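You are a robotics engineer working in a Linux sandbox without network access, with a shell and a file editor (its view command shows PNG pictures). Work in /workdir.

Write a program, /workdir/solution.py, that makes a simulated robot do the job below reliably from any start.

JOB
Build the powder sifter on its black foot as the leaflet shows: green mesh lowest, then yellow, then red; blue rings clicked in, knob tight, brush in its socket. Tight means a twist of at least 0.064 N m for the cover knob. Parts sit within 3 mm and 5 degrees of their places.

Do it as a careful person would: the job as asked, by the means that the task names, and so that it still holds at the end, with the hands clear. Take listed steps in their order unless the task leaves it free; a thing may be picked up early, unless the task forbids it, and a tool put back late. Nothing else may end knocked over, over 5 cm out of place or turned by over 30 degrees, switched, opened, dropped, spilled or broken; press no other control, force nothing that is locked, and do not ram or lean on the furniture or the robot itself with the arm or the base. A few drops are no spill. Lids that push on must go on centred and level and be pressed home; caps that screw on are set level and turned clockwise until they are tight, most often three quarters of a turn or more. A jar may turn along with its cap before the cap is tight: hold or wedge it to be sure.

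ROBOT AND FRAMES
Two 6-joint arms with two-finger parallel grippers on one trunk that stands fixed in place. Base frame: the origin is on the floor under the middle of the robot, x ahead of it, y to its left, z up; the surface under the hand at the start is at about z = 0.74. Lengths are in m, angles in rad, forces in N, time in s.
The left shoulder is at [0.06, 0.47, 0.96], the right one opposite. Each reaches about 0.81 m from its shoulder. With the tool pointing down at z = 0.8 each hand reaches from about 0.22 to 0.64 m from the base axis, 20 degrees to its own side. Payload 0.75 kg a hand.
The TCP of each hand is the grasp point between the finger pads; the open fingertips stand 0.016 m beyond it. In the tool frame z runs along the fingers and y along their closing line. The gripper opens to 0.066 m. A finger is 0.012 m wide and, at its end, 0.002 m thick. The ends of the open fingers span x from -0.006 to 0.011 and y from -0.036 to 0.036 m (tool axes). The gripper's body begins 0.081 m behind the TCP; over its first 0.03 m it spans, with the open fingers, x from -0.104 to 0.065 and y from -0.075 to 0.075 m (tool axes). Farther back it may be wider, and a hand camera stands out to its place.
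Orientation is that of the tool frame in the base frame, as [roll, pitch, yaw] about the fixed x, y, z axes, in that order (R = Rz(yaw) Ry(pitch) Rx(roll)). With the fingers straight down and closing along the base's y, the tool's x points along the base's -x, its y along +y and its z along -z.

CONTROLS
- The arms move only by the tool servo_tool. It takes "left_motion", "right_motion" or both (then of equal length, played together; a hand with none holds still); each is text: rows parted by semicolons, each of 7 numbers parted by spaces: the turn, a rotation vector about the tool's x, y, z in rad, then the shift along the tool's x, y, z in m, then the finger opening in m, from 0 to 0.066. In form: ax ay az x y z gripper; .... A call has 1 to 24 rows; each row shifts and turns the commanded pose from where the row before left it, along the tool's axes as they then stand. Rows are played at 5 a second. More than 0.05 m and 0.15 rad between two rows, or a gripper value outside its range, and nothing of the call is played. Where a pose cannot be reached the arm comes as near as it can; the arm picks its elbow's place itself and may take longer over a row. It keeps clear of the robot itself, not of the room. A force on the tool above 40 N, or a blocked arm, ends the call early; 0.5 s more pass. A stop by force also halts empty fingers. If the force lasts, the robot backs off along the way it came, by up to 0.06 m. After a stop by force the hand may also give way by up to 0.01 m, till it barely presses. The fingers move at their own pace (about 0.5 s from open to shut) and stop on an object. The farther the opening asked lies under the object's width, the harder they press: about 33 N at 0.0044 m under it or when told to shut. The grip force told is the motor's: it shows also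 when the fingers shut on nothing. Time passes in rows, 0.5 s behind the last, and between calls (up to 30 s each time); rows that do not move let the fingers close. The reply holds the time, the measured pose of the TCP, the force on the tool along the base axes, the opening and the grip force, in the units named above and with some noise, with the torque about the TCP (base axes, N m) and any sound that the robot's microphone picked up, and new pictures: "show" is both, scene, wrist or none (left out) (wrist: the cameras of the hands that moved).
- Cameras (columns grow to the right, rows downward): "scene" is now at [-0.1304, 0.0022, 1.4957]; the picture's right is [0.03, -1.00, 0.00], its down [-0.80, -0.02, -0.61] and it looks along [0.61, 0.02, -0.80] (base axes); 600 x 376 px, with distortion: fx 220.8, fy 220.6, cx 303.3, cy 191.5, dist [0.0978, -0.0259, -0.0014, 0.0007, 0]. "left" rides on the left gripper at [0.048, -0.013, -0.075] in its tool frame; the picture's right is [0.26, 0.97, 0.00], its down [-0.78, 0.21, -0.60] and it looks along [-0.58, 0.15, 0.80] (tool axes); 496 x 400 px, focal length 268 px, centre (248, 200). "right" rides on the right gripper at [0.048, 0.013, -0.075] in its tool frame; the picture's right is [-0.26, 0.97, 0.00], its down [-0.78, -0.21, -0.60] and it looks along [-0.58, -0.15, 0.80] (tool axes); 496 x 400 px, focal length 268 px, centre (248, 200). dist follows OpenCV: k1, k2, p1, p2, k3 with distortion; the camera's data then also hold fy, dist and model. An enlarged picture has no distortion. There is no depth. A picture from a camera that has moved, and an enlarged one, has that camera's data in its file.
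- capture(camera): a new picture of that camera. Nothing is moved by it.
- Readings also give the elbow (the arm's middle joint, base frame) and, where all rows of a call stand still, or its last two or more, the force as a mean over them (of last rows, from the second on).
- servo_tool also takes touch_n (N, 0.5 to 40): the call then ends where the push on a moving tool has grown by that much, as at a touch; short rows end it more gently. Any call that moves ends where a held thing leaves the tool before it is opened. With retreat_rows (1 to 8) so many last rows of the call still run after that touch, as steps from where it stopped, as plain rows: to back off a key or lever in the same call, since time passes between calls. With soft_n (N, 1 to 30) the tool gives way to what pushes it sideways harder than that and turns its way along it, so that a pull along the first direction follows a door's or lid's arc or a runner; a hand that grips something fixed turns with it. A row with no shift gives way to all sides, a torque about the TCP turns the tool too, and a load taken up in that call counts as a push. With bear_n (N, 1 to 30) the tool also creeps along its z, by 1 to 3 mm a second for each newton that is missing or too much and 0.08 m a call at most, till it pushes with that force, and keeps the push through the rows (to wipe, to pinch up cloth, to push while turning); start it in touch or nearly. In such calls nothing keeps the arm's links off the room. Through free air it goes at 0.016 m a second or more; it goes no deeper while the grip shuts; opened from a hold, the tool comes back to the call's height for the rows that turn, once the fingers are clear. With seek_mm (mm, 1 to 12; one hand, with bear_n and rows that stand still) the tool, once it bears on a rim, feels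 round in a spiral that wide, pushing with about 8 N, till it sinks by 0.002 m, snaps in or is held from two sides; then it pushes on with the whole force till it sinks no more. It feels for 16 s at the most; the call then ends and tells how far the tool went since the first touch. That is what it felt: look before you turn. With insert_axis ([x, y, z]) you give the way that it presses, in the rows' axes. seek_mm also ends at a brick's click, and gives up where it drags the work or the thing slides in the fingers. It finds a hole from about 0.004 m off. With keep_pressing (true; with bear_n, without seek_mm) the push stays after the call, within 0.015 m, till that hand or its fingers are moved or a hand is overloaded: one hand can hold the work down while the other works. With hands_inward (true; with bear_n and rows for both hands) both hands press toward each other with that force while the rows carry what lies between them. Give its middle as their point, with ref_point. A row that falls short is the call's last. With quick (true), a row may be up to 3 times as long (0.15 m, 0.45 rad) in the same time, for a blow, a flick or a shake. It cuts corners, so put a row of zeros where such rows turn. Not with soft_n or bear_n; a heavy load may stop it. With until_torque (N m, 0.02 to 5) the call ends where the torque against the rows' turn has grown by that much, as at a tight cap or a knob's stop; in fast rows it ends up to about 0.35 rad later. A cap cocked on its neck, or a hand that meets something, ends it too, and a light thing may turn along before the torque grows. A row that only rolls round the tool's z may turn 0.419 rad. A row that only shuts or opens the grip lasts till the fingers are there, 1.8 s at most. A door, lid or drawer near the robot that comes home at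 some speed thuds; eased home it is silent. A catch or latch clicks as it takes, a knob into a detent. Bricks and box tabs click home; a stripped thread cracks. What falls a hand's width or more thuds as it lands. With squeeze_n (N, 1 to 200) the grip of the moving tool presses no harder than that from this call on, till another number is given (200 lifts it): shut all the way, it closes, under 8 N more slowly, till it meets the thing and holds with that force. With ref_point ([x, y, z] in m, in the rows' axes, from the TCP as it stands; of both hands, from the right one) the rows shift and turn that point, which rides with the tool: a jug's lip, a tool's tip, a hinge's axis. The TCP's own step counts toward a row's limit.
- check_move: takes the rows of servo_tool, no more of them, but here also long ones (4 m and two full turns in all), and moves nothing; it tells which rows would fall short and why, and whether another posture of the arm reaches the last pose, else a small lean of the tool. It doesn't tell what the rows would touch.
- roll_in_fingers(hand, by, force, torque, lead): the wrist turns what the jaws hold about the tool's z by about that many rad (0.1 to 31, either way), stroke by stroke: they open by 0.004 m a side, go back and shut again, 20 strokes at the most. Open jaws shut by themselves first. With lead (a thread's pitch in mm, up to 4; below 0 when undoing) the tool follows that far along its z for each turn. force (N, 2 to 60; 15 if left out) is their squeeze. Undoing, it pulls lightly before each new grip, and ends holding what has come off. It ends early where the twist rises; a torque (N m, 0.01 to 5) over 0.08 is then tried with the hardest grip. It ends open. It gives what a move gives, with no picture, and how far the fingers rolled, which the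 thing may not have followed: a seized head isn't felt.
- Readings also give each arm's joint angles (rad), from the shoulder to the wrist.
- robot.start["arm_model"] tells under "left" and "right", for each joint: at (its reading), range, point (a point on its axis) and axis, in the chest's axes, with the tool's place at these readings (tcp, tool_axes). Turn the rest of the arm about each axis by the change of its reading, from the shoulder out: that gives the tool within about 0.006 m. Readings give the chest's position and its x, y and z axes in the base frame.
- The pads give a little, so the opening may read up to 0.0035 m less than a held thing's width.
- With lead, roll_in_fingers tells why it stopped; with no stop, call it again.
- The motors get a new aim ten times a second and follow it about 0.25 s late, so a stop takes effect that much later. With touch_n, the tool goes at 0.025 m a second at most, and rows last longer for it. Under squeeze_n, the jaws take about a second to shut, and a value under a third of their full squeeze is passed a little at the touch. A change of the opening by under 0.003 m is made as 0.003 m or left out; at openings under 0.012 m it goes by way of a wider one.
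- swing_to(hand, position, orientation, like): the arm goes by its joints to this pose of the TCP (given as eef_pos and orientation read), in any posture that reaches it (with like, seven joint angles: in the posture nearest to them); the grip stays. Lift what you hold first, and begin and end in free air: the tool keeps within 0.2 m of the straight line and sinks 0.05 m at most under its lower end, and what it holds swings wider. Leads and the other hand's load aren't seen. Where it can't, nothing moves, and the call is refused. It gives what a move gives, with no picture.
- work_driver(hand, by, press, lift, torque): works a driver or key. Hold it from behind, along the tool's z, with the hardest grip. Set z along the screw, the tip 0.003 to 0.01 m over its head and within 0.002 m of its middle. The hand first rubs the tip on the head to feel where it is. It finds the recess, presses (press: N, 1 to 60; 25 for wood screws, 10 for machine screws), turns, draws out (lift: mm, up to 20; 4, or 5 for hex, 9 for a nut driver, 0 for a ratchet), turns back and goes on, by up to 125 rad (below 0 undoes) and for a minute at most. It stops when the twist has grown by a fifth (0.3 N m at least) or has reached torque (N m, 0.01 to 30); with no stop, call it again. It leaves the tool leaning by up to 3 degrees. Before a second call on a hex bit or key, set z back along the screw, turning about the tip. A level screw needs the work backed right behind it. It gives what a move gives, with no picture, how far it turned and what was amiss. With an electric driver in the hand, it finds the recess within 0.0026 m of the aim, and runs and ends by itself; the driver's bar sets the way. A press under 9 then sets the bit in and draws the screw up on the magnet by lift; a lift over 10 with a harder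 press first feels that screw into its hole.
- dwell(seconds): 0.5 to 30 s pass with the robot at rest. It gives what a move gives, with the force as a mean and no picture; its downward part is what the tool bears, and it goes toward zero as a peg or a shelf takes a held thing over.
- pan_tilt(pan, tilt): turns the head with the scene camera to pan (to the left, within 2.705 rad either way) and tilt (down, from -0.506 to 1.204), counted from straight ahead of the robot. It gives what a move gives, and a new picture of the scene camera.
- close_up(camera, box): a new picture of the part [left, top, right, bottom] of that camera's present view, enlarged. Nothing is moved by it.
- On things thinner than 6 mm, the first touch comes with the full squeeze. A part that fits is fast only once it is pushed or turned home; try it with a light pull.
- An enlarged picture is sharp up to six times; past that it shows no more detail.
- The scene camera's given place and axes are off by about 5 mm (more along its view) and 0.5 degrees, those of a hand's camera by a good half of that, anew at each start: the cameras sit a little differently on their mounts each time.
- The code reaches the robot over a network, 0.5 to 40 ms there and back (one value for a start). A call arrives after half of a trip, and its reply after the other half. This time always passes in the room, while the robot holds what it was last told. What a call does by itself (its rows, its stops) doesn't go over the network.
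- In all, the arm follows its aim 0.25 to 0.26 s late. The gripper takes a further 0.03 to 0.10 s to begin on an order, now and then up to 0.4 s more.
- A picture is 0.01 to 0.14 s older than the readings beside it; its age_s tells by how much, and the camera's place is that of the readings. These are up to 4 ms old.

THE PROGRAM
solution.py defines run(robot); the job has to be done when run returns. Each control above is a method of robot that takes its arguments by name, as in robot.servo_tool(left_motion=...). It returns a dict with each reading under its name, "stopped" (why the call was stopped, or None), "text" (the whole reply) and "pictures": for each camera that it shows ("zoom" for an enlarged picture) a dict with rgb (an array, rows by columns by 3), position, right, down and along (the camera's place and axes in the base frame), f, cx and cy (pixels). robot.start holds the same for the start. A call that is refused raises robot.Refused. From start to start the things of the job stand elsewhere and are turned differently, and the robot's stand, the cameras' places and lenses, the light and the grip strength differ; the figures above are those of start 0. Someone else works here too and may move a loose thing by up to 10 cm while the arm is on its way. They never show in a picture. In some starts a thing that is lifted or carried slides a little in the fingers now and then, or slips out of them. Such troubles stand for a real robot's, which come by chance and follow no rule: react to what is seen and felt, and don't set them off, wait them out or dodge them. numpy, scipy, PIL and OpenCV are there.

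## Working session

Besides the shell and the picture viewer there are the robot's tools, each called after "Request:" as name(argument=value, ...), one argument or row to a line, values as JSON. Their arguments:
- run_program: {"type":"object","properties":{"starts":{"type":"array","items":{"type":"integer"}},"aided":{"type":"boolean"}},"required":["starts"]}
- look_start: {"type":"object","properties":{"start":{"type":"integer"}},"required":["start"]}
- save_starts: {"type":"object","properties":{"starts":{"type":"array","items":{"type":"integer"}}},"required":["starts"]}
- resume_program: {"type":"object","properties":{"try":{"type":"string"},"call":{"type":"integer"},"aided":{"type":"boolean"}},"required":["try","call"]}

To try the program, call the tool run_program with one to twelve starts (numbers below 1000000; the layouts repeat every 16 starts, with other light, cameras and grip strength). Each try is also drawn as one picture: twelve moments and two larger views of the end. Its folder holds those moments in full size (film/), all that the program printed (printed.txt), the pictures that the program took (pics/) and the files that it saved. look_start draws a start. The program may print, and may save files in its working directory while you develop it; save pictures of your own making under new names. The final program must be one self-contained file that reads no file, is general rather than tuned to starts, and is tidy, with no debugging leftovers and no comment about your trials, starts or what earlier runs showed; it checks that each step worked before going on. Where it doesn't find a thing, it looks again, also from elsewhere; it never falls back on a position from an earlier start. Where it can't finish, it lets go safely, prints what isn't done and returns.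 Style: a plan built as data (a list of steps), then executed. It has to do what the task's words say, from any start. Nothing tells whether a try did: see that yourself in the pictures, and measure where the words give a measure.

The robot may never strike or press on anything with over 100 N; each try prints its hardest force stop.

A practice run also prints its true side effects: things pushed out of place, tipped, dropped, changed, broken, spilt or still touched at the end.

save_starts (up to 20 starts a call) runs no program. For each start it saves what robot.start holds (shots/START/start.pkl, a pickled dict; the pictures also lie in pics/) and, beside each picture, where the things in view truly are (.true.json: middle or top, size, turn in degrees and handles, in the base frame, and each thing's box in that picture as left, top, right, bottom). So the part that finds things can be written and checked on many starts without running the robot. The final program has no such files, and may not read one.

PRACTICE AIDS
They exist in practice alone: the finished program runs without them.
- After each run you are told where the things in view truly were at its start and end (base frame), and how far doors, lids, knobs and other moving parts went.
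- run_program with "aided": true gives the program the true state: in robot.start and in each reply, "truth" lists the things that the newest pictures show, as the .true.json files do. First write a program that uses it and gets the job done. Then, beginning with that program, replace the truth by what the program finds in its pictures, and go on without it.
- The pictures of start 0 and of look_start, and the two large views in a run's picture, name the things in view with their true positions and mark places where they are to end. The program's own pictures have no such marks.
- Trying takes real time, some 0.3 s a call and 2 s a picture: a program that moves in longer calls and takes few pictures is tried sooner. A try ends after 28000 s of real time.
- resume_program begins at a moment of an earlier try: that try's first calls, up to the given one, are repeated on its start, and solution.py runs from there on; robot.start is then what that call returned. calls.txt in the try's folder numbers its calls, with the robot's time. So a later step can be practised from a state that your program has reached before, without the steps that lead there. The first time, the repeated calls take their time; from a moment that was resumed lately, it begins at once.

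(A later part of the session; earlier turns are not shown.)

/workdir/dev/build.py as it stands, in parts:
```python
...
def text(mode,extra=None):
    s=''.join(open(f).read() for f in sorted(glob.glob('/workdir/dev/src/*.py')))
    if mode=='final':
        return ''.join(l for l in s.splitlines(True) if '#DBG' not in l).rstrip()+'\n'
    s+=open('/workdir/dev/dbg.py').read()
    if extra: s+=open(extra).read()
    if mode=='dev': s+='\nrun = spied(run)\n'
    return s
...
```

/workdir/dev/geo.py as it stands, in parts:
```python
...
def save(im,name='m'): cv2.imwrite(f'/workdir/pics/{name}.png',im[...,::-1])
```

Request:
run_program(
  starts=[804,805,806,807,808,809,810,811,812,813,814,815],
)

```text
start 804: the program ran to its end; ended at 1205 s after 993 calls; force stops 0; side effects: none; picture: runs/028_start804/film.png
truly, at the start (base frame, m): sifter pan middle [0.6, 0.125, 0.77], turned -90.0 degrees; sifter frame middle [0.344, 0.062, 0.77], turned 121.0 degrees; green fine mesh middle [0.34, -0.083, 0.763], turned -26.0 degrees; lump sweeper middle [0.48, 0.119, 0.759], turned -114.0 degrees; sifter frame middle [0.38, 0.253, 0.77], turned -90.0 degrees; yellow medium mesh middle [0.478, -0.445, 0.763], turned -1.0 degrees; lump sweeper middle [0.488, 0.293, 0.759], turned -88.0 degrees; sifter frame middle [0.487, 0.437, 0.77], turned -151.0 degrees; red coarse mesh middle [0.45, -0.322, 0.763], turned 91.0 degrees; lump sweeper middle [0.311, -0.346, 0.757], turned -88.0 degrees; sifter cover middle [0.627, 0.276, 0.769], turned 8.0 degrees; sieve brush middle [0.6, 0.381, 0.811], turned -90.0 degrees; blue clamp ring middle [0.6, -0.145, 0.762], turned -90.0 degrees; blue clamp ring middle [0.6, -0.273, 0.762], turned -90.0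 degrees; blue clamp ring middle [0.62, -0.462, 0.76], turned 34.0 degrees; cover knob middle [0.358, -0.418, 0.761], turned 20.0 degrees
truly, at the end (base frame, m): sifter pan middle [0.539, -0.011, 0.784], turned -91.0 degrees; sifter frame middle [0.539, -0.01, 0.814], turned 135.0 degrees; sifter frame middle [0.54, -0.01, 0.856], turned -24.0 degrees; sifter frame middle [0.539, -0.009, 0.898], turned -135.0 degrees; sifter cover middle [0.539, -0.009, 0.938], turned -161.0 degrees; sieve brush middle [0.456, -0.009, 0.825], turned -11.0 degrees; blue clamp ring middle [0.539, -0.009, 0.918], turned -108.0 degrees; blue clamp ring middle [0.54, -0.01, 0.876], turned -37.0 degrees; blue clamp ring middle [0.539, -0.01, 0.834], turned 140.0 degrees; cover knob middle [0.539, -0.009, 0.953], turned -11.0 degrees
The sifter is built.

start 805: the program ran to its end; ended at 1253 s after 993 calls; force stops 0; side effects: none; picture: runs/028_start805/film.png
truly, at the start (base frame, m): sifter pan middle [0.6, 0.025, 0.77], turned -90.0 degrees; sifter frame middle [0.38, 0.025, 0.77], turned -90.0 degrees; green fine mesh middle [0.38, -0.245, 0.763], turned -90.0 degrees; lump sweeper middle [0.489, 0.173, 0.759], turned -93.0 degrees; sifter frame middle [0.338, 0.19, 0.77], turned -38.0 degrees; yellow medium mesh middle [0.416, -0.542, 0.763], turned 176.0 degrees; lump sweeper middle [0.502, 0.339, 0.76], turned -128.0 degrees; sifter frame middle [0.339, 0.35, 0.766], turned -64.0 degrees; red coarse mesh middle [0.349, -0.388, 0.763], turned 9.0 degrees; lump sweeper middle [0.355, -0.136, 0.759], turned -72.0 degrees; sifter cover middle [0.609, 0.18, 0.769], turned 13.0 degrees; sieve brush middle [0.6, 0.281, 0.811], turned -90.0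 degrees; blue clamp ring middle [0.6, -0.245, 0.762], turned -90.0 degrees; blue clamp ring middle [0.6, -0.373, 0.762], turned -90.0 degrees; blue clamp ring middle [0.662, -0.564, 0.757], turned 40.0 degrees; cover knob middle [0.464, -0.396, 0.761], turned -47.0 degrees
truly, at the end (base frame, m): sifter pan middle [0.539, -0.111, 0.784], turned -68.0 degrees; sifter frame middle [0.539, -0.11, 0.814], turned -93.0 degrees; sifter frame middle [0.538, -0.111, 0.856], turned -93.0 degrees; sifter frame middle [0.539, -0.11, 0.898], turned 144.0 degrees; sifter cover middle [0.539, -0.111, 0.938], turned -155.0 degrees; sieve brush middle [0.455, -0.11, 0.825], turned -37.0 degrees; blue clamp ring middle [0.539, -0.11, 0.834], turned -66.0 degrees; blue clamp ring middle [0.538, -0.111, 0.876], turned -104.0 degrees; blue clamp ring middle [0.539, -0.11, 0.918], turned 40.0 degrees; cover knob middle [0.539, -0.111, 0.953], turned 89.0 degrees
The sifter is built.

start 806: the program ran to its end; ended at 1099 s after 905 calls; force stops 0; side effects: none; picture: runs/028_start806/film.png
truly, at the start (base frame, m): sifter pan middle [0.55, 0.125, 0.77], turned -90.0 degrees; sifter frame middle [0.303, 0.089, 0.77], turned 139.0 degrees; green fine mesh middle [0.278, -0.106, 0.763], turned -12.0 degrees; lump sweeper middle [0.44, 0.182, 0.759], turned -90.0 degrees; sifter frame middle [0.33, 0.253, 0.77], turned -90.0 degrees; yellow medium mesh middle [0.372, -0.438, 0.763], turned 10.0 degrees; lump sweeper middle [0.467, 0.415, 0.759], turned -177.0 degrees; sifter frame middle [0.339, 0.41, 0.77], turned 127.0 degrees; red coarse mesh middle [0.316, -0.252, 0.763], turned 91.0 degrees; lump sweeper middle [0.392, -0.134, 0.759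], turned -32.0 degrees; sifter cover middle [0.558, 0.292, 0.769], turned 8.0 degrees; sieve brush middle [0.55, 0.381, 0.811], turned -90.0 degrees; blue clamp ring middle [0.55, -0.145, 0.762], turned -90.0 degrees; blue clamp ring middle [0.55, -0.273, 0.762], turned -90.0 degrees; blue clamp ring middle [0.526, -0.466, 0.76], turned 6.0 degrees; cover knob middle [0.431, -0.316, 0.761], turned 48.0 degrees
truly, at the end (base frame, m): sifter pan middle [0.49, -0.011, 0.784], turned -138.0 degrees; sifter frame middle [0.489, -0.01, 0.814], turned 149.0 degrees; sifter frame middle [0.49, -0.011, 0.856], turned -12.0 degrees; sifter frame middle [0.49, -0.01, 0.898], turned 170.0 degrees; sifter cover middle [0.49, -0.01, 0.938], turned 179.0 degrees; sieve brush middle [0.406, -0.009, 0.825], turned 6.0 degrees; blue clamp ring middle [0.49, -0.01, 0.918], turned -84.0 degrees; blue clamp ring middle [0.49, -0.011, 0.876], turned -28.0 degrees; blue clamp ring middle [0.489, -0.01, 0.834], turned 123.0 degrees; cover knob middle [0.49, -0.01, 0.953], turned 32.0 degrees
The sifter is built.

start 807: the program ran to its end; ended at 1259 s after 1058 calls; force stops 0; side effects: none; picture: runs/028_start807/film.png
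truly, at the start (base frame, m): sifter pan middle [0.523, 0.144, 0.77], turned -164.0 degrees; sifter frame middle [0.361, 0.086, 0.77], turned 87.0 degrees; green fine mesh middle [0.38, -0.145, 0.763], turned -90.0 degrees; lump sweeper middle [0.516, 0.41, 0.759], turned 89.0 degrees; sifter frame middle [0.332, 0.236, 0.77], turned -7.0 degrees; yellow medium mesh middle [0.388, -0.454, 0.763], turned 71.0 degrees; lump sweeper middle [0.626, 0.442, 0.759], turned -93.0 degrees; sifter frame middle [0.367, 0.428, 0.77], turned -113.0 degrees; red coarse mesh middle [0.33, -0.277, 0.763], turned 26.0 degrees; lump sweeper middle [0.39, -0.022, 0.759], turned -86.0 degrees; sifter cover middle [0.627, 0.287, 0.769], turned 83.0 degrees; sieve brush middle [0.6, 0.381, 0.811], turned -90.0 degrees; blue clamp ring middle [0.6, -0.145, 0.762], turned -90.0 degrees; blue clamp ring middle [0.6, -0.273, 0.762], turned -90.0 degrees; blue clamp ring middle [0.644, -0.464, 0.757], turned -33.0 degrees; cover knob middle [0.512, -0.363, 0.761], turned 26.0 degrees
truly, at the end (base frame, m): sifter pan middle [0.54, -0.011, 0.784], turned -116.0 degrees; sifter frame middle [0.54, -0.011, 0.814], turned 154.0 degrees; sifter frame middle [0.54, -0.01, 0.856], turned 92.0 degrees; sifter frame middle [0.54, -0.01, 0.898], turned -70.0 degrees; sifter cover middle [0.54, -0.009, 0.938], turned -69.0 degrees; sieve brush middle [0.456, -0.009, 0.825], turned -3.0 degrees; blue clamp ring middle [0.54, -0.01, 0.918], turned -92.0 degrees; blue clamp ring middle [0.54, -0.011, 0.834], turned -28.0 degrees; blue clamp ring middle [0.54, -0.01, 0.876], turned 53.0 degrees; cover knob middle [0.54, -0.009, 0.953], turned -121.0 degrees
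The sifter is built.

start 808: the program ran to its end; ended at 1407 s after 1161 calls; force stops 0; side effects: none; picture: runs/028_start808/film.png
truly, at the start (base frame, m): sifter pan middle [0.65, 0.125, 0.77], turned -90.0 degrees; sifter frame middle [0.407, 0.057, 0.77], turned -27.0 degrees; green fine mesh middle [0.403, -0.126, 0.763], turned 139.0 degrees; lump sweeper middle [0.53, 0.146, 0.759], turned -48.0 degrees; sifter frame middle [0.411, 0.213, 0.77], turned -173.0 degrees; yellow medium mesh middle [0.451, -0.403, 0.763], turned 0.0 degrees; lump sweeper middle [0.532, 0.306, 0.759], turned 26.0 degrees; sifter frame middle [0.515, 0.451, 0.768], turned 13.0 degrees; red coarse mesh middle [0.391, -0.268, 0.763], turned 168.0 degrees; lump sweeper middle [0.532, -0.182, 0.759], turned 38.0 degrees; sifter cover middle [0.65, 0.253, 0.769], turned -90.0 degrees; sieve brush middle [0.65, 0.381, 0.811], turned -90.0 degrees; blue clamp ring middle [0.65, -0.145, 0.762], turned -90.0 degrees; blue clamp ring middle [0.65, -0.273, 0.762], turned -90.0 degrees; blue clamp ring middle [0.669, -0.434, 0.762], turned -66.0 degrees; cover knob middle [0.564, -0.326, 0.761], turned 56.0 degrees
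truly, at the end (base frame, m): sifter pan middle [0.588, -0.01, 0.784], turned -135.0 degrees; sifter frame middle [0.589, -0.009, 0.814], turned 10.0 degrees; sifter frame middle [0.589, -0.009, 0.856], turned -88.0 degrees; sifter frame middle [0.589, -0.01, 0.898], turned -141.0 degrees; sifter cover middle [0.589, -0.009, 0.938], turned -136.0 degrees; sieve brush middle [0.506, -0.009, 0.825], turned -31.0 degrees; blue clamp ring middle [0.589, -0.01, 0.918], turned -64.0 degrees; blue clamp ring middle [0.589, -0.009, 0.876], turned -139.0 degrees; blue clamp ring middle [0.589, -0.009, 0.834], turned 14.0 degrees; cover knob middle [0.589, -0.009, 0.953], turned -50.0 degrees
The sifter is built.

start 809: the program ran to its end; ended at 1212 s after 996 calls; force stops 0; side effects: none; picture: runs/028_start809/film.png
truly, at the start (base frame, m): sifter pan middle [0.6, 0.075, 0.77], turned -90.0 degrees; sifter frame middle [0.354, 0.009, 0.77], turned 170.0 degrees; green fine mesh middle [0.38, -0.195, 0.763], turned -90.0 degrees; lump sweeper middle [0.476, 0.136, 0.759], turned 5.0 degrees; sifter frame middle [0.38, 0.203, 0.77], turned -90.0 degrees; yellow medium mesh middle [0.368, -0.501, 0.763], turned 24.0 degrees; lump sweeper middle [0.518, 0.31, 0.759], turned 33.0 degrees; sifter frame middle [0.38, 0.331, 0.77], turned -90.0 degrees; red coarse mesh middle [0.37, -0.343, 0.763], turned 19.0 degrees; lump sweeper middle [0.476, -0.483, 0.759], turned 171.0 degrees; sifter cover middle [0.6, 0.203, 0.769], turned -90.0 degrees; sieve brush middle [0.6, 0.331, 0.811], turned -90.0 degrees; blue clamp ring middle [0.6, -0.195, 0.762], turned -90.0 degrees; blue clamp ring middle [0.6, -0.323, 0.762], turned -90.0 degrees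; blue clamp ring middle [0.615, -0.513, 0.761], turned 175.0 degrees; cover knob middle [0.381, -0.11, 0.761], turned -121.0 degrees
truly, at the end (base frame, m): sifter pan middle [0.538, -0.06, 0.784], turned -135.0 degrees; sifter frame middle [0.538, -0.059, 0.814], turned -158.0 degrees; sifter frame middle [0.54, -0.06, 0.856], turned -15.0 degrees; sifter frame middle [0.54, -0.06, 0.898], turned -146.0 degrees; sifter cover middle [0.54, -0.06, 0.938], turned 173.0 degrees; sieve brush middle [0.455, -0.06, 0.825], turned -11.0 degrees; blue clamp ring middle [0.54, -0.06, 0.876], turned -93.0 degrees; blue clamp ring middle [0.538, -0.059, 0.834], turned 8.0 degrees; blue clamp ring middle [0.54, -0.06, 0.918], turned -108.0 degrees; cover knob middle [0.54, -0.06, 0.953], turned 64.0 degrees
The sifter is built.

start 810: the program ran to its end; ended at 1135 s after 955 calls; force stops 0; side effects: none; picture: runs/028_start810/film.png
truly, at the start (base frame, m): sifter pan middle [0.504, 0.293, 0.77], turned 178.0 degrees; sifter frame middle [0.331, 0.054, 0.77], turned -2.0 degrees; green fine mesh middle [0.368, -0.085, 0.763], turned -70.0 degrees; lump sweeper middle [0.436, 0.154, 0.759], turned -104.0 degrees; sifter frame middle [0.363, 0.284, 0.77], turned 136.0 degrees; yellow medium mesh middle [0.379, -0.418, 0.761], turned 129.0 degrees; lump sweeper middle [0.521, 0.436, 0.759], turned 139.0 degrees; sifter frame middle [0.337, 0.487, 0.766], turned 69.0 degrees; red coarse mesh middle [0.346, -0.211, 0.763], turned 86.0 degrees; lump sweeper middle [0.481, -0.126, 0.759], turned -153.0 degrees; sifter cover middle [0.647, 0.337, 0.769], turned 12.0 degrees; sieve brush middle [0.6, 0.431, 0.811], turned -90.0 degrees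; blue clamp ring middle [0.6, -0.095, 0.762], turned -90.0 degrees; blue clamp ring middle [0.6, -0.223, 0.762], turned -90.0 degrees; blue clamp ring middle [0.597, -0.389, 0.762], turned 79.0 degrees; cover knob middle [0.44, -0.239, 0.761], turned 52.0 degrees
truly, at the end (base frame, m): sifter pan middle [0.539, 0.041, 0.784], turned -83.0 degrees; sifter frame middle [0.54, 0.041, 0.856], turned 46.0 degrees; sifter frame middle [0.54, 0.042, 0.814], turned -145.0 degrees; sifter frame middle [0.54, 0.04, 0.898], turned -110.0 degrees; sifter cover middle [0.541, 0.041, 0.938], turned -162.0 degrees; sieve brush middle [0.456, 0.041, 0.826], turned -11.0 degrees; blue clamp ring middle [0.54, 0.04, 0.918], turned -131.0 degrees; blue clamp ring middle [0.54, 0.041, 0.876], turned -145.0 degrees; blue clamp ring middle [0.54, 0.042, 0.834], turned 11.0 degrees; cover knob middle [0.541, 0.041, 0.953], turned -118.0 degrees
The sifter is built.

start 811: the program ran to its end; ended at 1293 s after 1034 calls; force stops 0; side effects: none; picture: runs/028_start811/film.png
truly, at the start (base frame, m): sifter pan middle [0.364, -0.103, 0.77], turned -71.0 degrees; sifter frame middle [0.38, 0.025, 0.77], turned -90.0 degrees; green fine mesh middle [0.38, -0.245, 0.763], turned -90.0 degrees; lump sweeper middle [0.478, -0.238, 0.759], turned 82.0 degrees; sifter frame middle [0.38, 0.153, 0.77], turned -90.0 degrees; yellow medium mesh middle [0.467, -0.541, 0.763], turned 2.0 degrees; lump sweeper middle [0.497, 0.343, 0.759], turned 114.0 degrees; sifter frame middle [0.347, 0.348, 0.766], turned 40.0 degrees; red coarse mesh middle [0.38, -0.373, 0.763], turned -90.0 degrees; lump sweeper middle [0.342, -0.531, 0.759], turned -106.0 degrees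; sifter cover middle [0.509, 0.069, 0.769], turned -67.0 degrees; blue clamp ring middle [0.6, -0.245, 0.762], turned -90.0 degrees; blue clamp ring middle [0.6, -0.373, 0.762], turned -90.0 degrees; blue clamp ring middle [0.668, -0.531, 0.758], turned 167.0 degrees; cover knob middle [0.434, -0.456, 0.761], turned -26.0 degrees; sifter parts board middle [0.49, -0.11, 0.757], turned -90.0 degrees
truly, at the end (base frame, m): sifter pan middle [0.539, -0.111, 0.784], turned -1.0 degrees; sifter frame middle [0.538, -0.111, 0.814], turned -129.0 degrees; sifter frame middle [0.539, -0.111, 0.856], turned 180.0 degrees; sifter frame middle [0.539, -0.111, 0.898], turned -165.0 degrees; sifter cover middle [0.539, -0.11, 0.938], turned 110.0 degrees; sieve brush middle [0.456, -0.109, 0.825], turned -37.0 degrees; blue clamp ring middle [0.538, -0.111, 0.834], turned -105.0 degrees; blue clamp ring middle [0.539, -0.111, 0.918], turned -176.0 degrees; blue clamp ring middle [0.539, -0.111, 0.876], turned 115.0 degrees; cover knob middle [0.539, -0.11, 0.953], turned 90.0 degrees
The sifter is built.

start 812: the program ran to its end; ended at 1302 s after 1081 calls; force stops 0; side effects: none; picture: runs/028_start812/film.png
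truly, at the start (base frame, m): sifter pan middle [0.6, 0.075, 0.77], turned -90.0 degrees; sifter frame middle [0.335, 0.058, 0.77], turned -7.0 degrees; green fine mesh middle [0.332, -0.091, 0.763], turned 66.0 degrees; lump sweeper middle [0.457, 0.057, 0.759], turned -172.0 degrees; sifter frame middle [0.38, 0.203, 0.77], turned -90.0 degrees; yellow medium mesh middle [0.38, -0.475, 0.763], turned -22.0 degrees; lump sweeper middle [0.547, 0.396, 0.759], turned 75.0 degrees; sifter frame middle [0.38, 0.331, 0.77], turned -90.0 degrees; red coarse mesh middle [0.38, -0.323, 0.763], turned -90.0 degrees; lump sweeper middle [0.443, -0.207, 0.759], turned -50.0 degrees; sifter cover middle [0.639, 0.234, 0.769], turned 59.0 degrees; sieve brush middle [0.6, 0.331, 0.811], turned -90.0 degrees; blue clamp ring middle [0.6, -0.195, 0.762], turned -90.0 degrees; blue clamp ring middle [0.6, -0.323, 0.762], turned -90.0 degrees; blue clamp ring middle [0.653, -0.517, 0.757], turned 148.0 degrees; cover knob middle [0.505, -0.425, 0.761], turned -57.0 degrees
truly, at the end (base frame, m): sifter pan middle [0.539, -0.061, 0.784], turned -131.0 degrees; sifter frame middle [0.539, -0.06, 0.814], turned -30.0 degrees; sifter frame middle [0.539, -0.059, 0.856], turned -38.0 degrees; sifter frame middle [0.54, -0.06, 0.898], turned 171.0 degrees; sifter cover middle [0.539, -0.06, 0.938], turned 180.0 degrees; sieve brush middle [0.454, -0.061, 0.826], turned -26.0 degrees; blue clamp ring middle [0.539, -0.06, 0.834], turned -81.0 degrees; blue clamp ring middle [0.539, -0.059, 0.876], turned -94.0 degrees; blue clamp ring middle [0.54, -0.06, 0.918], turned 112.0 degrees; cover knob middle [0.539, -0.06, 0.953], turned -75.0 degrees
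The sifter is built.

start 813: the program ran to its end; ended at 156 s after 141 calls; force stops 0; side effects: none; picture: runs/028_start813/film.png
truly, at the start (base frame, m): sifter pan middle [0.6, 0.125, 0.77], turned -90.0 degrees; sifter frame middle [0.343, 0.051, 0.77], turned 56.0 degrees; green fine mesh middle [0.346, -0.099, 0.763], turned -161.0 degrees; lump sweeper middle [0.498, 0.216, 0.759], turned 0.0 degrees; sifter frame middle [0.38, 0.253, 0.77], turned -90.0 degrees; yellow medium mesh middle [0.387, -0.438, 0.763], turned 71.0 degrees; lump sweeper middle [0.531, 0.377, 0.759], turned -137.0 degrees; sifter frame middle [0.398, 0.453, 0.768], turned -21.0 degrees; red coarse mesh middle [0.329, -0.266, 0.763], turned -22.0 degrees; lump sweeper middle [0.453, -0.236, 0.759], turned 7.0 degrees; sifter cover middle [0.6, 0.253, 0.769], turned -90.0 degrees; sieve brush middle [0.6, 0.381, 0.811], turned -90.0 degrees; blue clamp ring middle [0.6, -0.145, 0.762], turned -90.0 degrees; blue clamp ring middle [0.6, -0.273, 0.762], turned -90.0 degrees; blue clamp ring middle [0.652, -0.413, 0.762], turned 63.0 degrees; cover knob middle [0.529, -0.389, 0.761], turned -128.0 degrees
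truly, at the end (base frame, m): sifter pan middle [0.541, -0.01, 0.784], turned -161.0 degrees; sifter frame middle [0.343, 0.051, 0.77], turned 56.0 degrees; green fine mesh middle [0.541, -0.01, 0.831], turned 143.0 degrees; lump sweeper middle [0.498, 0.216, 0.759], turned -1.0 degrees; sifter frame middle [0.541, -0.01, 0.814], turned 10.0 degrees; yellow medium mesh middle [0.387, -0.438, 0.763], turned 71.0 degrees; lump sweeper middle [0.531, 0.377, 0.759], turned -137.0 degrees; sifter frame middle [0.398, 0.453, 0.768], turned -21.0 degrees; red coarse mesh middle [0.329, -0.266, 0.763], turned -22.0 degrees; lump sweeper middle [0.453, -0.236, 0.759], turned 7.0 degrees; sifter cover middle [0.6, 0.253, 0.769], turned -90.0 degrees; sieve brush middle [0.6, 0.381, 0.811], turned -90.0 degrees; blue clamp ring middle [0.6, -0.145, 0.762], turned -90.0 degrees; blue clamp ring middle [0.6, -0.273, 0.762], turned -90.0 degrees; blue clamp ring middle [0.652, -0.413, 0.762], turned 63.0 degrees; cover knob middle [0.529, -0.389, 0.761], turned -128.0 degrees
Stopped, as the frame is not seen in its place. Not done: green mesh, ring, sweeper, frame, yellow mesh, ring, sweeper, frame, red mesh, ring, sweeper, cover, knob, brush.

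start 814: the program ran to its end; ended at 1143 s after 946 calls; force stops 0; side effects: none; picture: runs/028_start814/film.png
truly, at the start (base frame, m): sifter pan middle [0.6, 0.175, 0.77], turned -90.0 degrees; sifter frame middle [0.38, 0.175, 0.77], turned -90.0 degrees; green fine mesh middle [0.353, 0.04, 0.763], turned 78.0 degrees; lump sweeper middle [0.52, 0.306, 0.759], turned 142.0 degrees; sifter frame middle [0.38, 0.331, 0.77], turned 107.0 degrees; yellow medium mesh middle [0.414, -0.419, 0.761], turned 178.0 degrees; lump sweeper middle [0.515, 0.423, 0.759], turned -88.0 degrees; sifter frame middle [0.35, 0.491, 0.767], turned -91.0 degrees; red coarse mesh middle [0.377, -0.194, 0.763], turned 95.0 degrees; lump sweeper middle [0.483, -0.214, 0.759], turned -20.0 degrees; sifter cover middle [0.658, 0.351, 0.769], turned -177.0 degrees; sieve brush middle [0.6, 0.431, 0.811], turned -90.0 degrees; blue clamp ring middle [0.6, -0.095, 0.762], turned -90.0 degrees; blue clamp ring middle [0.6, -0.223, 0.762], turned -90.0 degrees; blue clamp ring middle [0.664, -0.359, 0.761], turned 114.0 degrees; cover knob middle [0.518, -0.364, 0.761], turned 148.0 degrees
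truly, at the end (base frame, m): sifter pan middle [0.539, 0.04, 0.784], turned -124.0 degrees; sifter frame middle [0.539, 0.041, 0.856], turned -8.0 degrees; sifter frame middle [0.539, 0.041, 0.814], turned 177.0 degrees; sifter frame middle [0.54, 0.041, 0.898], turned 106.0 degrees; sifter cover middle [0.541, 0.042, 0.938], turned -23.0 degrees; sieve brush middle [0.456, 0.041, 0.825], turned -9.0 degrees; blue clamp ring middle [0.54, 0.041, 0.918], turned -80.0 degrees; blue clamp ring middle [0.539, 0.041, 0.876], turned -30.0 degrees; blue clamp ring middle [0.539, 0.041, 0.834], turned 139.0 degrees; cover knob middle [0.541, 0.042, 0.953], turned -24.0 degrees
The sifter is built.

start 815: the program ran to its end; ended at 1256 s after 1086 calls; force stops 0; side effects: none; picture: runs/028_start815/film.png
truly, at the start (base frame, m): sifter pan middle [0.376, 0.118, 0.77], turned -1.0 degrees; sifter frame middle [0.354, -0.014, 0.77], turned 101.0 degrees; green fine mesh middle [0.38, -0.145, 0.763], turned -90.0 degrees; lump sweeper middle [0.492, 0.412, 0.759], turned 110.0 degrees; sifter frame middle [0.595, 0.148, 0.77], turned 104.0 degrees; yellow medium mesh middle [0.353, -0.437, 0.763], turned -168.0 degrees; lump sweeper middle [0.446, 0.289, 0.759], turned 131.0 degrees; sifter frame middle [0.356, 0.403, 0.77], turned -8.0 degrees; red coarse mesh middle [0.38, -0.273, 0.763], turned -90.0 degrees; lump sweeper middle [0.538, -0.43, 0.759], turned 36.0 degrees; sifter cover middle [0.654, 0.298, 0.769], turned 86.0 degrees; sieve brush middle [0.6, 0.381, 0.811], turned -90.0 degrees; blue clamp ring middle [0.6, -0.145, 0.762], turned -90.0 degrees; blue clamp ring middle [0.6, -0.273, 0.762], turned -90.0 degrees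; blue clamp ring middle [0.669, -0.445, 0.757], turned 58.0 degrees; cover knob middle [0.49, -0.287, 0.761], turned 32.0 degrees
truly, at the end (base frame, m): sifter pan middle [0.54, -0.01, 0.784], turned -3.0 degrees; sifter frame middle [0.539, -0.009, 0.814], turned 134.0 degrees; sifter frame middle [0.538, -0.009, 0.856], turned 5.0 degrees; sifter frame middle [0.539, -0.009, 0.898], turned 13.0 degrees; sifter cover middle [0.539, -0.009, 0.938], turned -109.0 degrees; sieve brush middle [0.457, -0.009, 0.825], turned -11.0 degrees; blue clamp ring middle [0.539, -0.009, 0.918], turned -106.0 degrees; blue clamp ring middle [0.538, -0.009, 0.876], turned -53.0 degrees; blue clamp ring middle [0.539, -0.009, 0.834], turned 95.0 degrees; cover knob middle [0.539, -0.009, 0.953], turned -143.0 degrees
The sifter is built.
```

View /workdir/runs/028_start813/film.png

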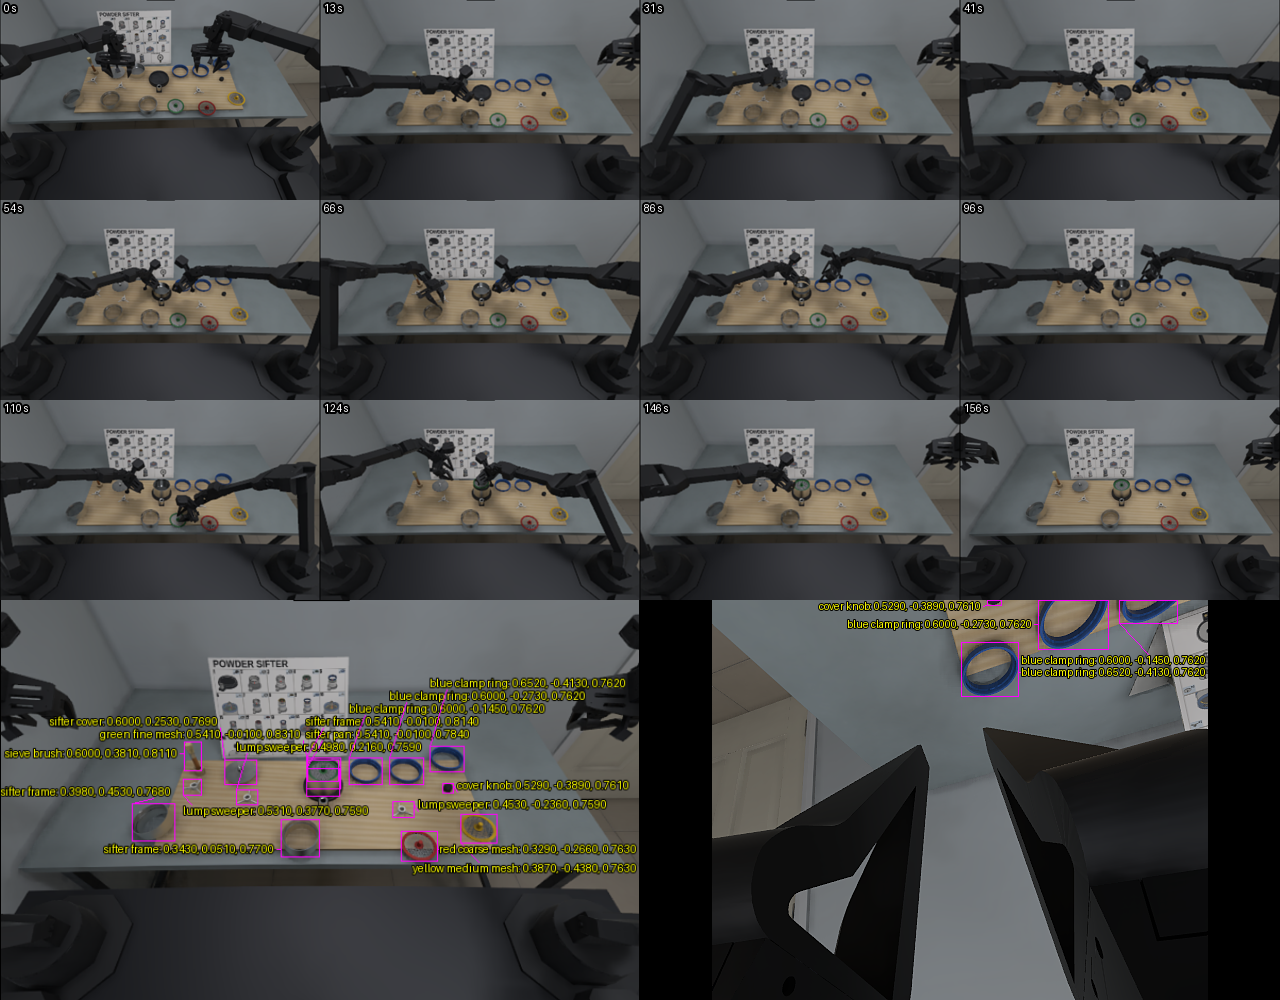

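```bash
cd /workdir/runs/028_start813; cat printed.txt; tail -60 calls.txt | cut -c1-200; ls pics | grep png | tail -22
```

```text
Stopped, as the frame is not seen in its place. Not done: green mesh, ring, sweeper, frame, yellow mesh, ring, sweeper, frame, red mesh, ring, sweeper, cover, knob, brush.
82 91.5 s servo_tool
83 91.5 s close_up
84 93.0 s servo_tool
85 94.9 s servo_tool
86 96.5 s swing_to
87 96.5 s close_up
88 98.5 s swing_to
89 99.8 s servo_tool
90 99.8 s close_up
91 101.2 s swing_to
92 104.3 s servo_tool
93 104.3 s close_up
94 107.6 s servo_tool
95 107.7 s close_up
96 109.2 s servo_tool
97 109.2 s close_up
98 110.0 s servo_tool
99 111.6 s servo_tool
100 112.9 s servo_tool
101 115.1 s swing_to
102 116.7 s swing_to
103 118.0 s servo_tool
104 118.0 s close_up
105 118.3 s close_up
106 119.2 s swing_to
107 120.7 s swing_to
108 120.7 s close_up
109 124.2 s servo_tool
110 124.2 s close_up
111 127.5 s servo_tool
112 127.5 s close_up
113 131.0 s servo_tool
114 131.1 s close_up
115 132.5 s servo_tool
116 132.6 s close_up
117 133.6 s servo_tool
118 133.7 s close_up
119 135.1 s servo_tool
120 136.8 s servo_tool
121 138.3 s swing_to
122 138.3 s close_up
123 138.5 s close_up
124 144.2 s swing_to
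125 146.0 s swing_to
126 146.0 s close_up
127 147.1 s swing_to
128 147.1 s close_up
129 148.2 s swing_to
130 148.3 s close_up
131 149.3 s swing_to
132 149.4 s close_up
133 150.4 s swing_to
134 150.4 s close_up
135 151.5 s swing_to
136 151.5 s close_up
137 152.6 s swing_to
138 152.6 s close_up
139 153.7 s swing_to
140 153.7 s close_up
141 155.7 s swing_to
105_zoom.png
109_zoom.png
111_zoom.png
113_zoom.png
122_zoom.png
123_zoom.png
126_zoom.png
129_zoom.png
131_zoom.png
134_zoom.png
136_zoom.png
138_zoom.png
143_zoom.png
144_zoom.png
148_zoom.png
150_zoom.png
152_zoom.png
154_zoom.png
156_zoom.png
158_zoom.png
160_zoom.png
163_zoom.png
```

```bash
cd /workdir; cp solution.py dev/final_r28.py; sed -n 1185,1345p solution.py
```

```text
    def firm(self):
        return self.arm.width > 0.5 * MM

    def check(self):
        if not self.firm:
            raise Setback('the %s has slipped out' % self.shape.name)

    def body(self):
        rings = [around(self.offset, radius, top, top) for radius, top in self.shape.bulk]
        return np.vstack([hand_points(self.arm.width), around(self.offset, self.shape.radius), *rings])

    def measure(self, view, tool):
        """Finds a small part between the fingers in the view of their own camera; returns the fit's score."""
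        shape, view = self.thing.shape, view.within(tool * self.nominal)
        found = fit(shape, HERE, view, np.array([3, 0.7, 3]) * MM, np.array([1.5, 6]) * DEG)
        if found.score < 0.42:
            slid = find(shape, HERE, view, 0.015, np.array([3, 12]) * DEG)
            found = slid if slid.score > found.score + 0.04 else found
        if found.score < 0.3:
            raise Setback('the %s is not seen in the fingers' % shape.name)
        self.offset = self.nominal * found.pose
        return found.score


def as_hiders(things, but=None):
    return [(thing.shape, thing.pose) for thing in things if thing is not but]


def crossing(sights):
    """The share, as a matrix, that the second of two cameras has in a finding; each is unsure along its sight."""
    first, second = (np.eye(3) - 0.96 * np.outer(sight, sight) for sight in unit(sights))
    return np.linalg.solve(first + second, second)


class Eye:
    """A hand's camera, whose pictures an anchor ties to marks: parts of the stack that they show."""

    def __init__(self, arm):
        self.arm = arm
        self.anchor = HERE                      # from that hand's readings to the room

    @property
    def place(self):
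        return (self.anchor * self.arm.pose * self.arm.mount).p

    def look(self, margin, *things):
        points = [around(thing.pose, thing.shape.radius + margin, -margin, thing.shape.height + margin)
                  for thing in things]
        return self.arm.rig.look(self.arm.side, np.vstack(points), self.anchor)

    def tie(self, view, mark, reach, tilt, stack):
        """Moves the anchor so that the mark is in its place; returns the view, moved with it."""
        tilt = 0.1 * DEG if mark.shape.small else tilt
        found = find(mark.shape, mark.pose, view, reach, tilt, as_hiders(stack, mark))
        if found.score < 0.32:
            raise Setback('the %s is not seen in its place' % mark.shape.name)
        sight = unit(mark.middle - view.pose.p) * mark.shape.small       # the distance of a small mark is unsure
        place = found.pose.p - sight * (sight @ (found.pose.p - mark.pose.p))
        error = Pose.standing(place, found.pose.axis) * mark.pose.inverse()
        self.anchor = error.inverse() * self.anchor
        return view.within(error)

    def settle_on(self, marks, stack, reach=0.035):
        """Ties the anchor to the first mark, roughly and then finely, and then to the others."""
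        ties = [(marks[0], reach, 4 * DEG), (marks[0], 0.006, DEG)] + [(mark, 0.014, 0) for mark in marks[1:]]
        for mark, reach, tilt in ties:
            self.tie(self.look(reach, mark), mark, reach, tilt, stack)


class Placing:
    """A held part on its way to its seat, seen by the other hand's camera and, if small, by its own too."""

    def __init__(self, step, base, marks, stack, hold, watcher, own):
        self.step, self.base, self.marks, self.stack = step, base, marks, stack
        self.hold, self.arm, self.watcher, self.own = hold, hold.arm, watcher, own
        self.seen = None

    @property
    def seat(self):
        return self.base.pose.raised(self.step.seat)

    @property
    def held(self):
        return Thing(self.hold.shape, self.own.anchor * self.hold.pose)

    @property
    def height(self):
        return self.seen.p[2] - self.seat.p[2]

    def see(self):
        """Finds the held part anew; returns the way from it to its seat."""
        self.hold.check()
        ranges = ((0.006, 2 * DEG), (0.03, 6 * DEG))[self.seen is None:]
        ways = [self.see_twofold] * self.hold.shape.small + [self.see_from_aside]
        for way, (reach, tilt) in product(ways, ranges):
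            try:
                self.seen = way(reach, tilt)
            except Setback as setback:
                continue
            return self.seat.p - self.seen.p
        raise Setback('the %s is not seen in the fingers' % self.step.name)

    def aside(self, reach, tilt):
        held = self.held
        return find(held.shape, held.pose, self.watcher.look(reach + 2 * MM, held), reach, tilt, as_hiders(self.stack))

    def see_from_aside(self, reach, tilt):
        """Finds the part with the watching camera alone, and corrects the holding hand's place by it."""
        found = self.aside(reach, tilt)
        if found.score < 0.3:
            raise Setback('the %s is not seen' % self.step.name)
        tool = found.pose * self.hold.offset.inverse()
        self.own.anchor = self.own.anchor.shifted(tool.p - (self.own.anchor * self.arm.pose).p)
        self.hold.offset = (self.own.anchor * self.arm.pose).inverse() * found.pose
        return found.pose

    def see_twofold(self, reach, tilt):
        """Finds the part and the marks with the holding hand's camera, and crosses its sight with the watcher's."""
        own, base = self.own, self.base
        view = own.look(reach, *self.marks, self.held)
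        score = self.hold.measure(view, own.anchor * self.arm.pose)
        view.blinds.append((self.hold.thing.shape, self.held.pose))
        for mark in self.marks:
            view = own.tie(view, mark, max(reach, 0.012 * mark.shape.small), tilt, self.stack)
        if base not in self.marks:
            found = fit(base.shape, base.pose, view, np.array([1, 1, 0.2]) * MM, 0.1 * DEG, as_hiders(self.stack, base))
            base.pose = base.pose.shifted((found.pose.p - base.pose.p) * [1, 1, 0] * (0.6 if found.score > 0.4 else 0))
        near, far = self.held.pose, self.aside(0.008, 2 * DEG)
        if max(score, far.score) < 0.42:
            raise Setback('the %s is not seen well' % self.step.name)
        if far.score > 0.42:
            sights = near.p - np.array([own.place, self.watcher.place])
            if self.hold.shape.slender:
                axis = near.axis + crossing(sights * [1, 1, 0]) @ (far.pose.axis - near.axis)
                own.anchor = own.anchor.turned(swing_between(near.axis, unit(axis)), base.middle)
            own.anchor = own.anchor.shifted(crossing(sights) @ (far.pose.p - self.held.pose.p))
        return self.held.pose

    def shift(self, by):
        """The aim shifted by a vector of the room."""
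        return self.arm.aim.shifted(by @ self.own.anchor.R)

    def line_up(self, lead):
        """Brings the part level just over its first touch, and off the middle by the lead alone."""
        step = self.step
        for attempt in range(10):
            miss = self.see() + lead + UP * (step.depth + (4 if attempt else 10) * MM)
            level = self.seen.tilt < step.slant * (1 + 0.05 * attempt)
            if attempt and level and norm(miss[:2]) < step.play * (1 + 0.1 * attempt) and self.height > step.depth:
                return
            gain = 1.0 if attempt < 2 else 0.7
            aim = self.shift(gain * miss + UP * step.shape.radius * max(np.sin(self.seen.tilt) - 0.1, 0))
            righting = swing_between(self.seen.axis, UP) @ self.own.anchor.R
            steady = attempt > 1 and self.seen.tilt < 0.6 * step.slant
            self.arm.come_down_to(aim.turned(righting * (0 if steady else gain), (aim * self.hold.offset).p))
        raise Setback('the %s would not line up' % step.name)

    def sink(self, lead):
        """Lowers the part by steps while it follows.  Returns None if it gets well in, else the way off its catch."""
        step, due, entered, ways = self.step, self.height, False, [self.seat.p - self.seen.p + lead]
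        for _ in range(5):
```

```bash
cd /workdir/runs/028_start813; python - <<'E'
from PIL import Image, ImageDraw
import glob
fs=sorted(glob.glob('pics/*_zoom.png'))[-16:]
W=400
im=Image.new('RGB',(W*4,330*4))
for i,f in enumerate(fs):
    a=Image.open(f).convert('RGB'); a.thumbnail((W,330)); ImageDraw.Draw(a).text((3,3),f,fill='yellow'); im.paste(a,((i%4)*W,(i//4)*330))
im.save('/tmp/m.png')
E
```

```text
(no output)
```

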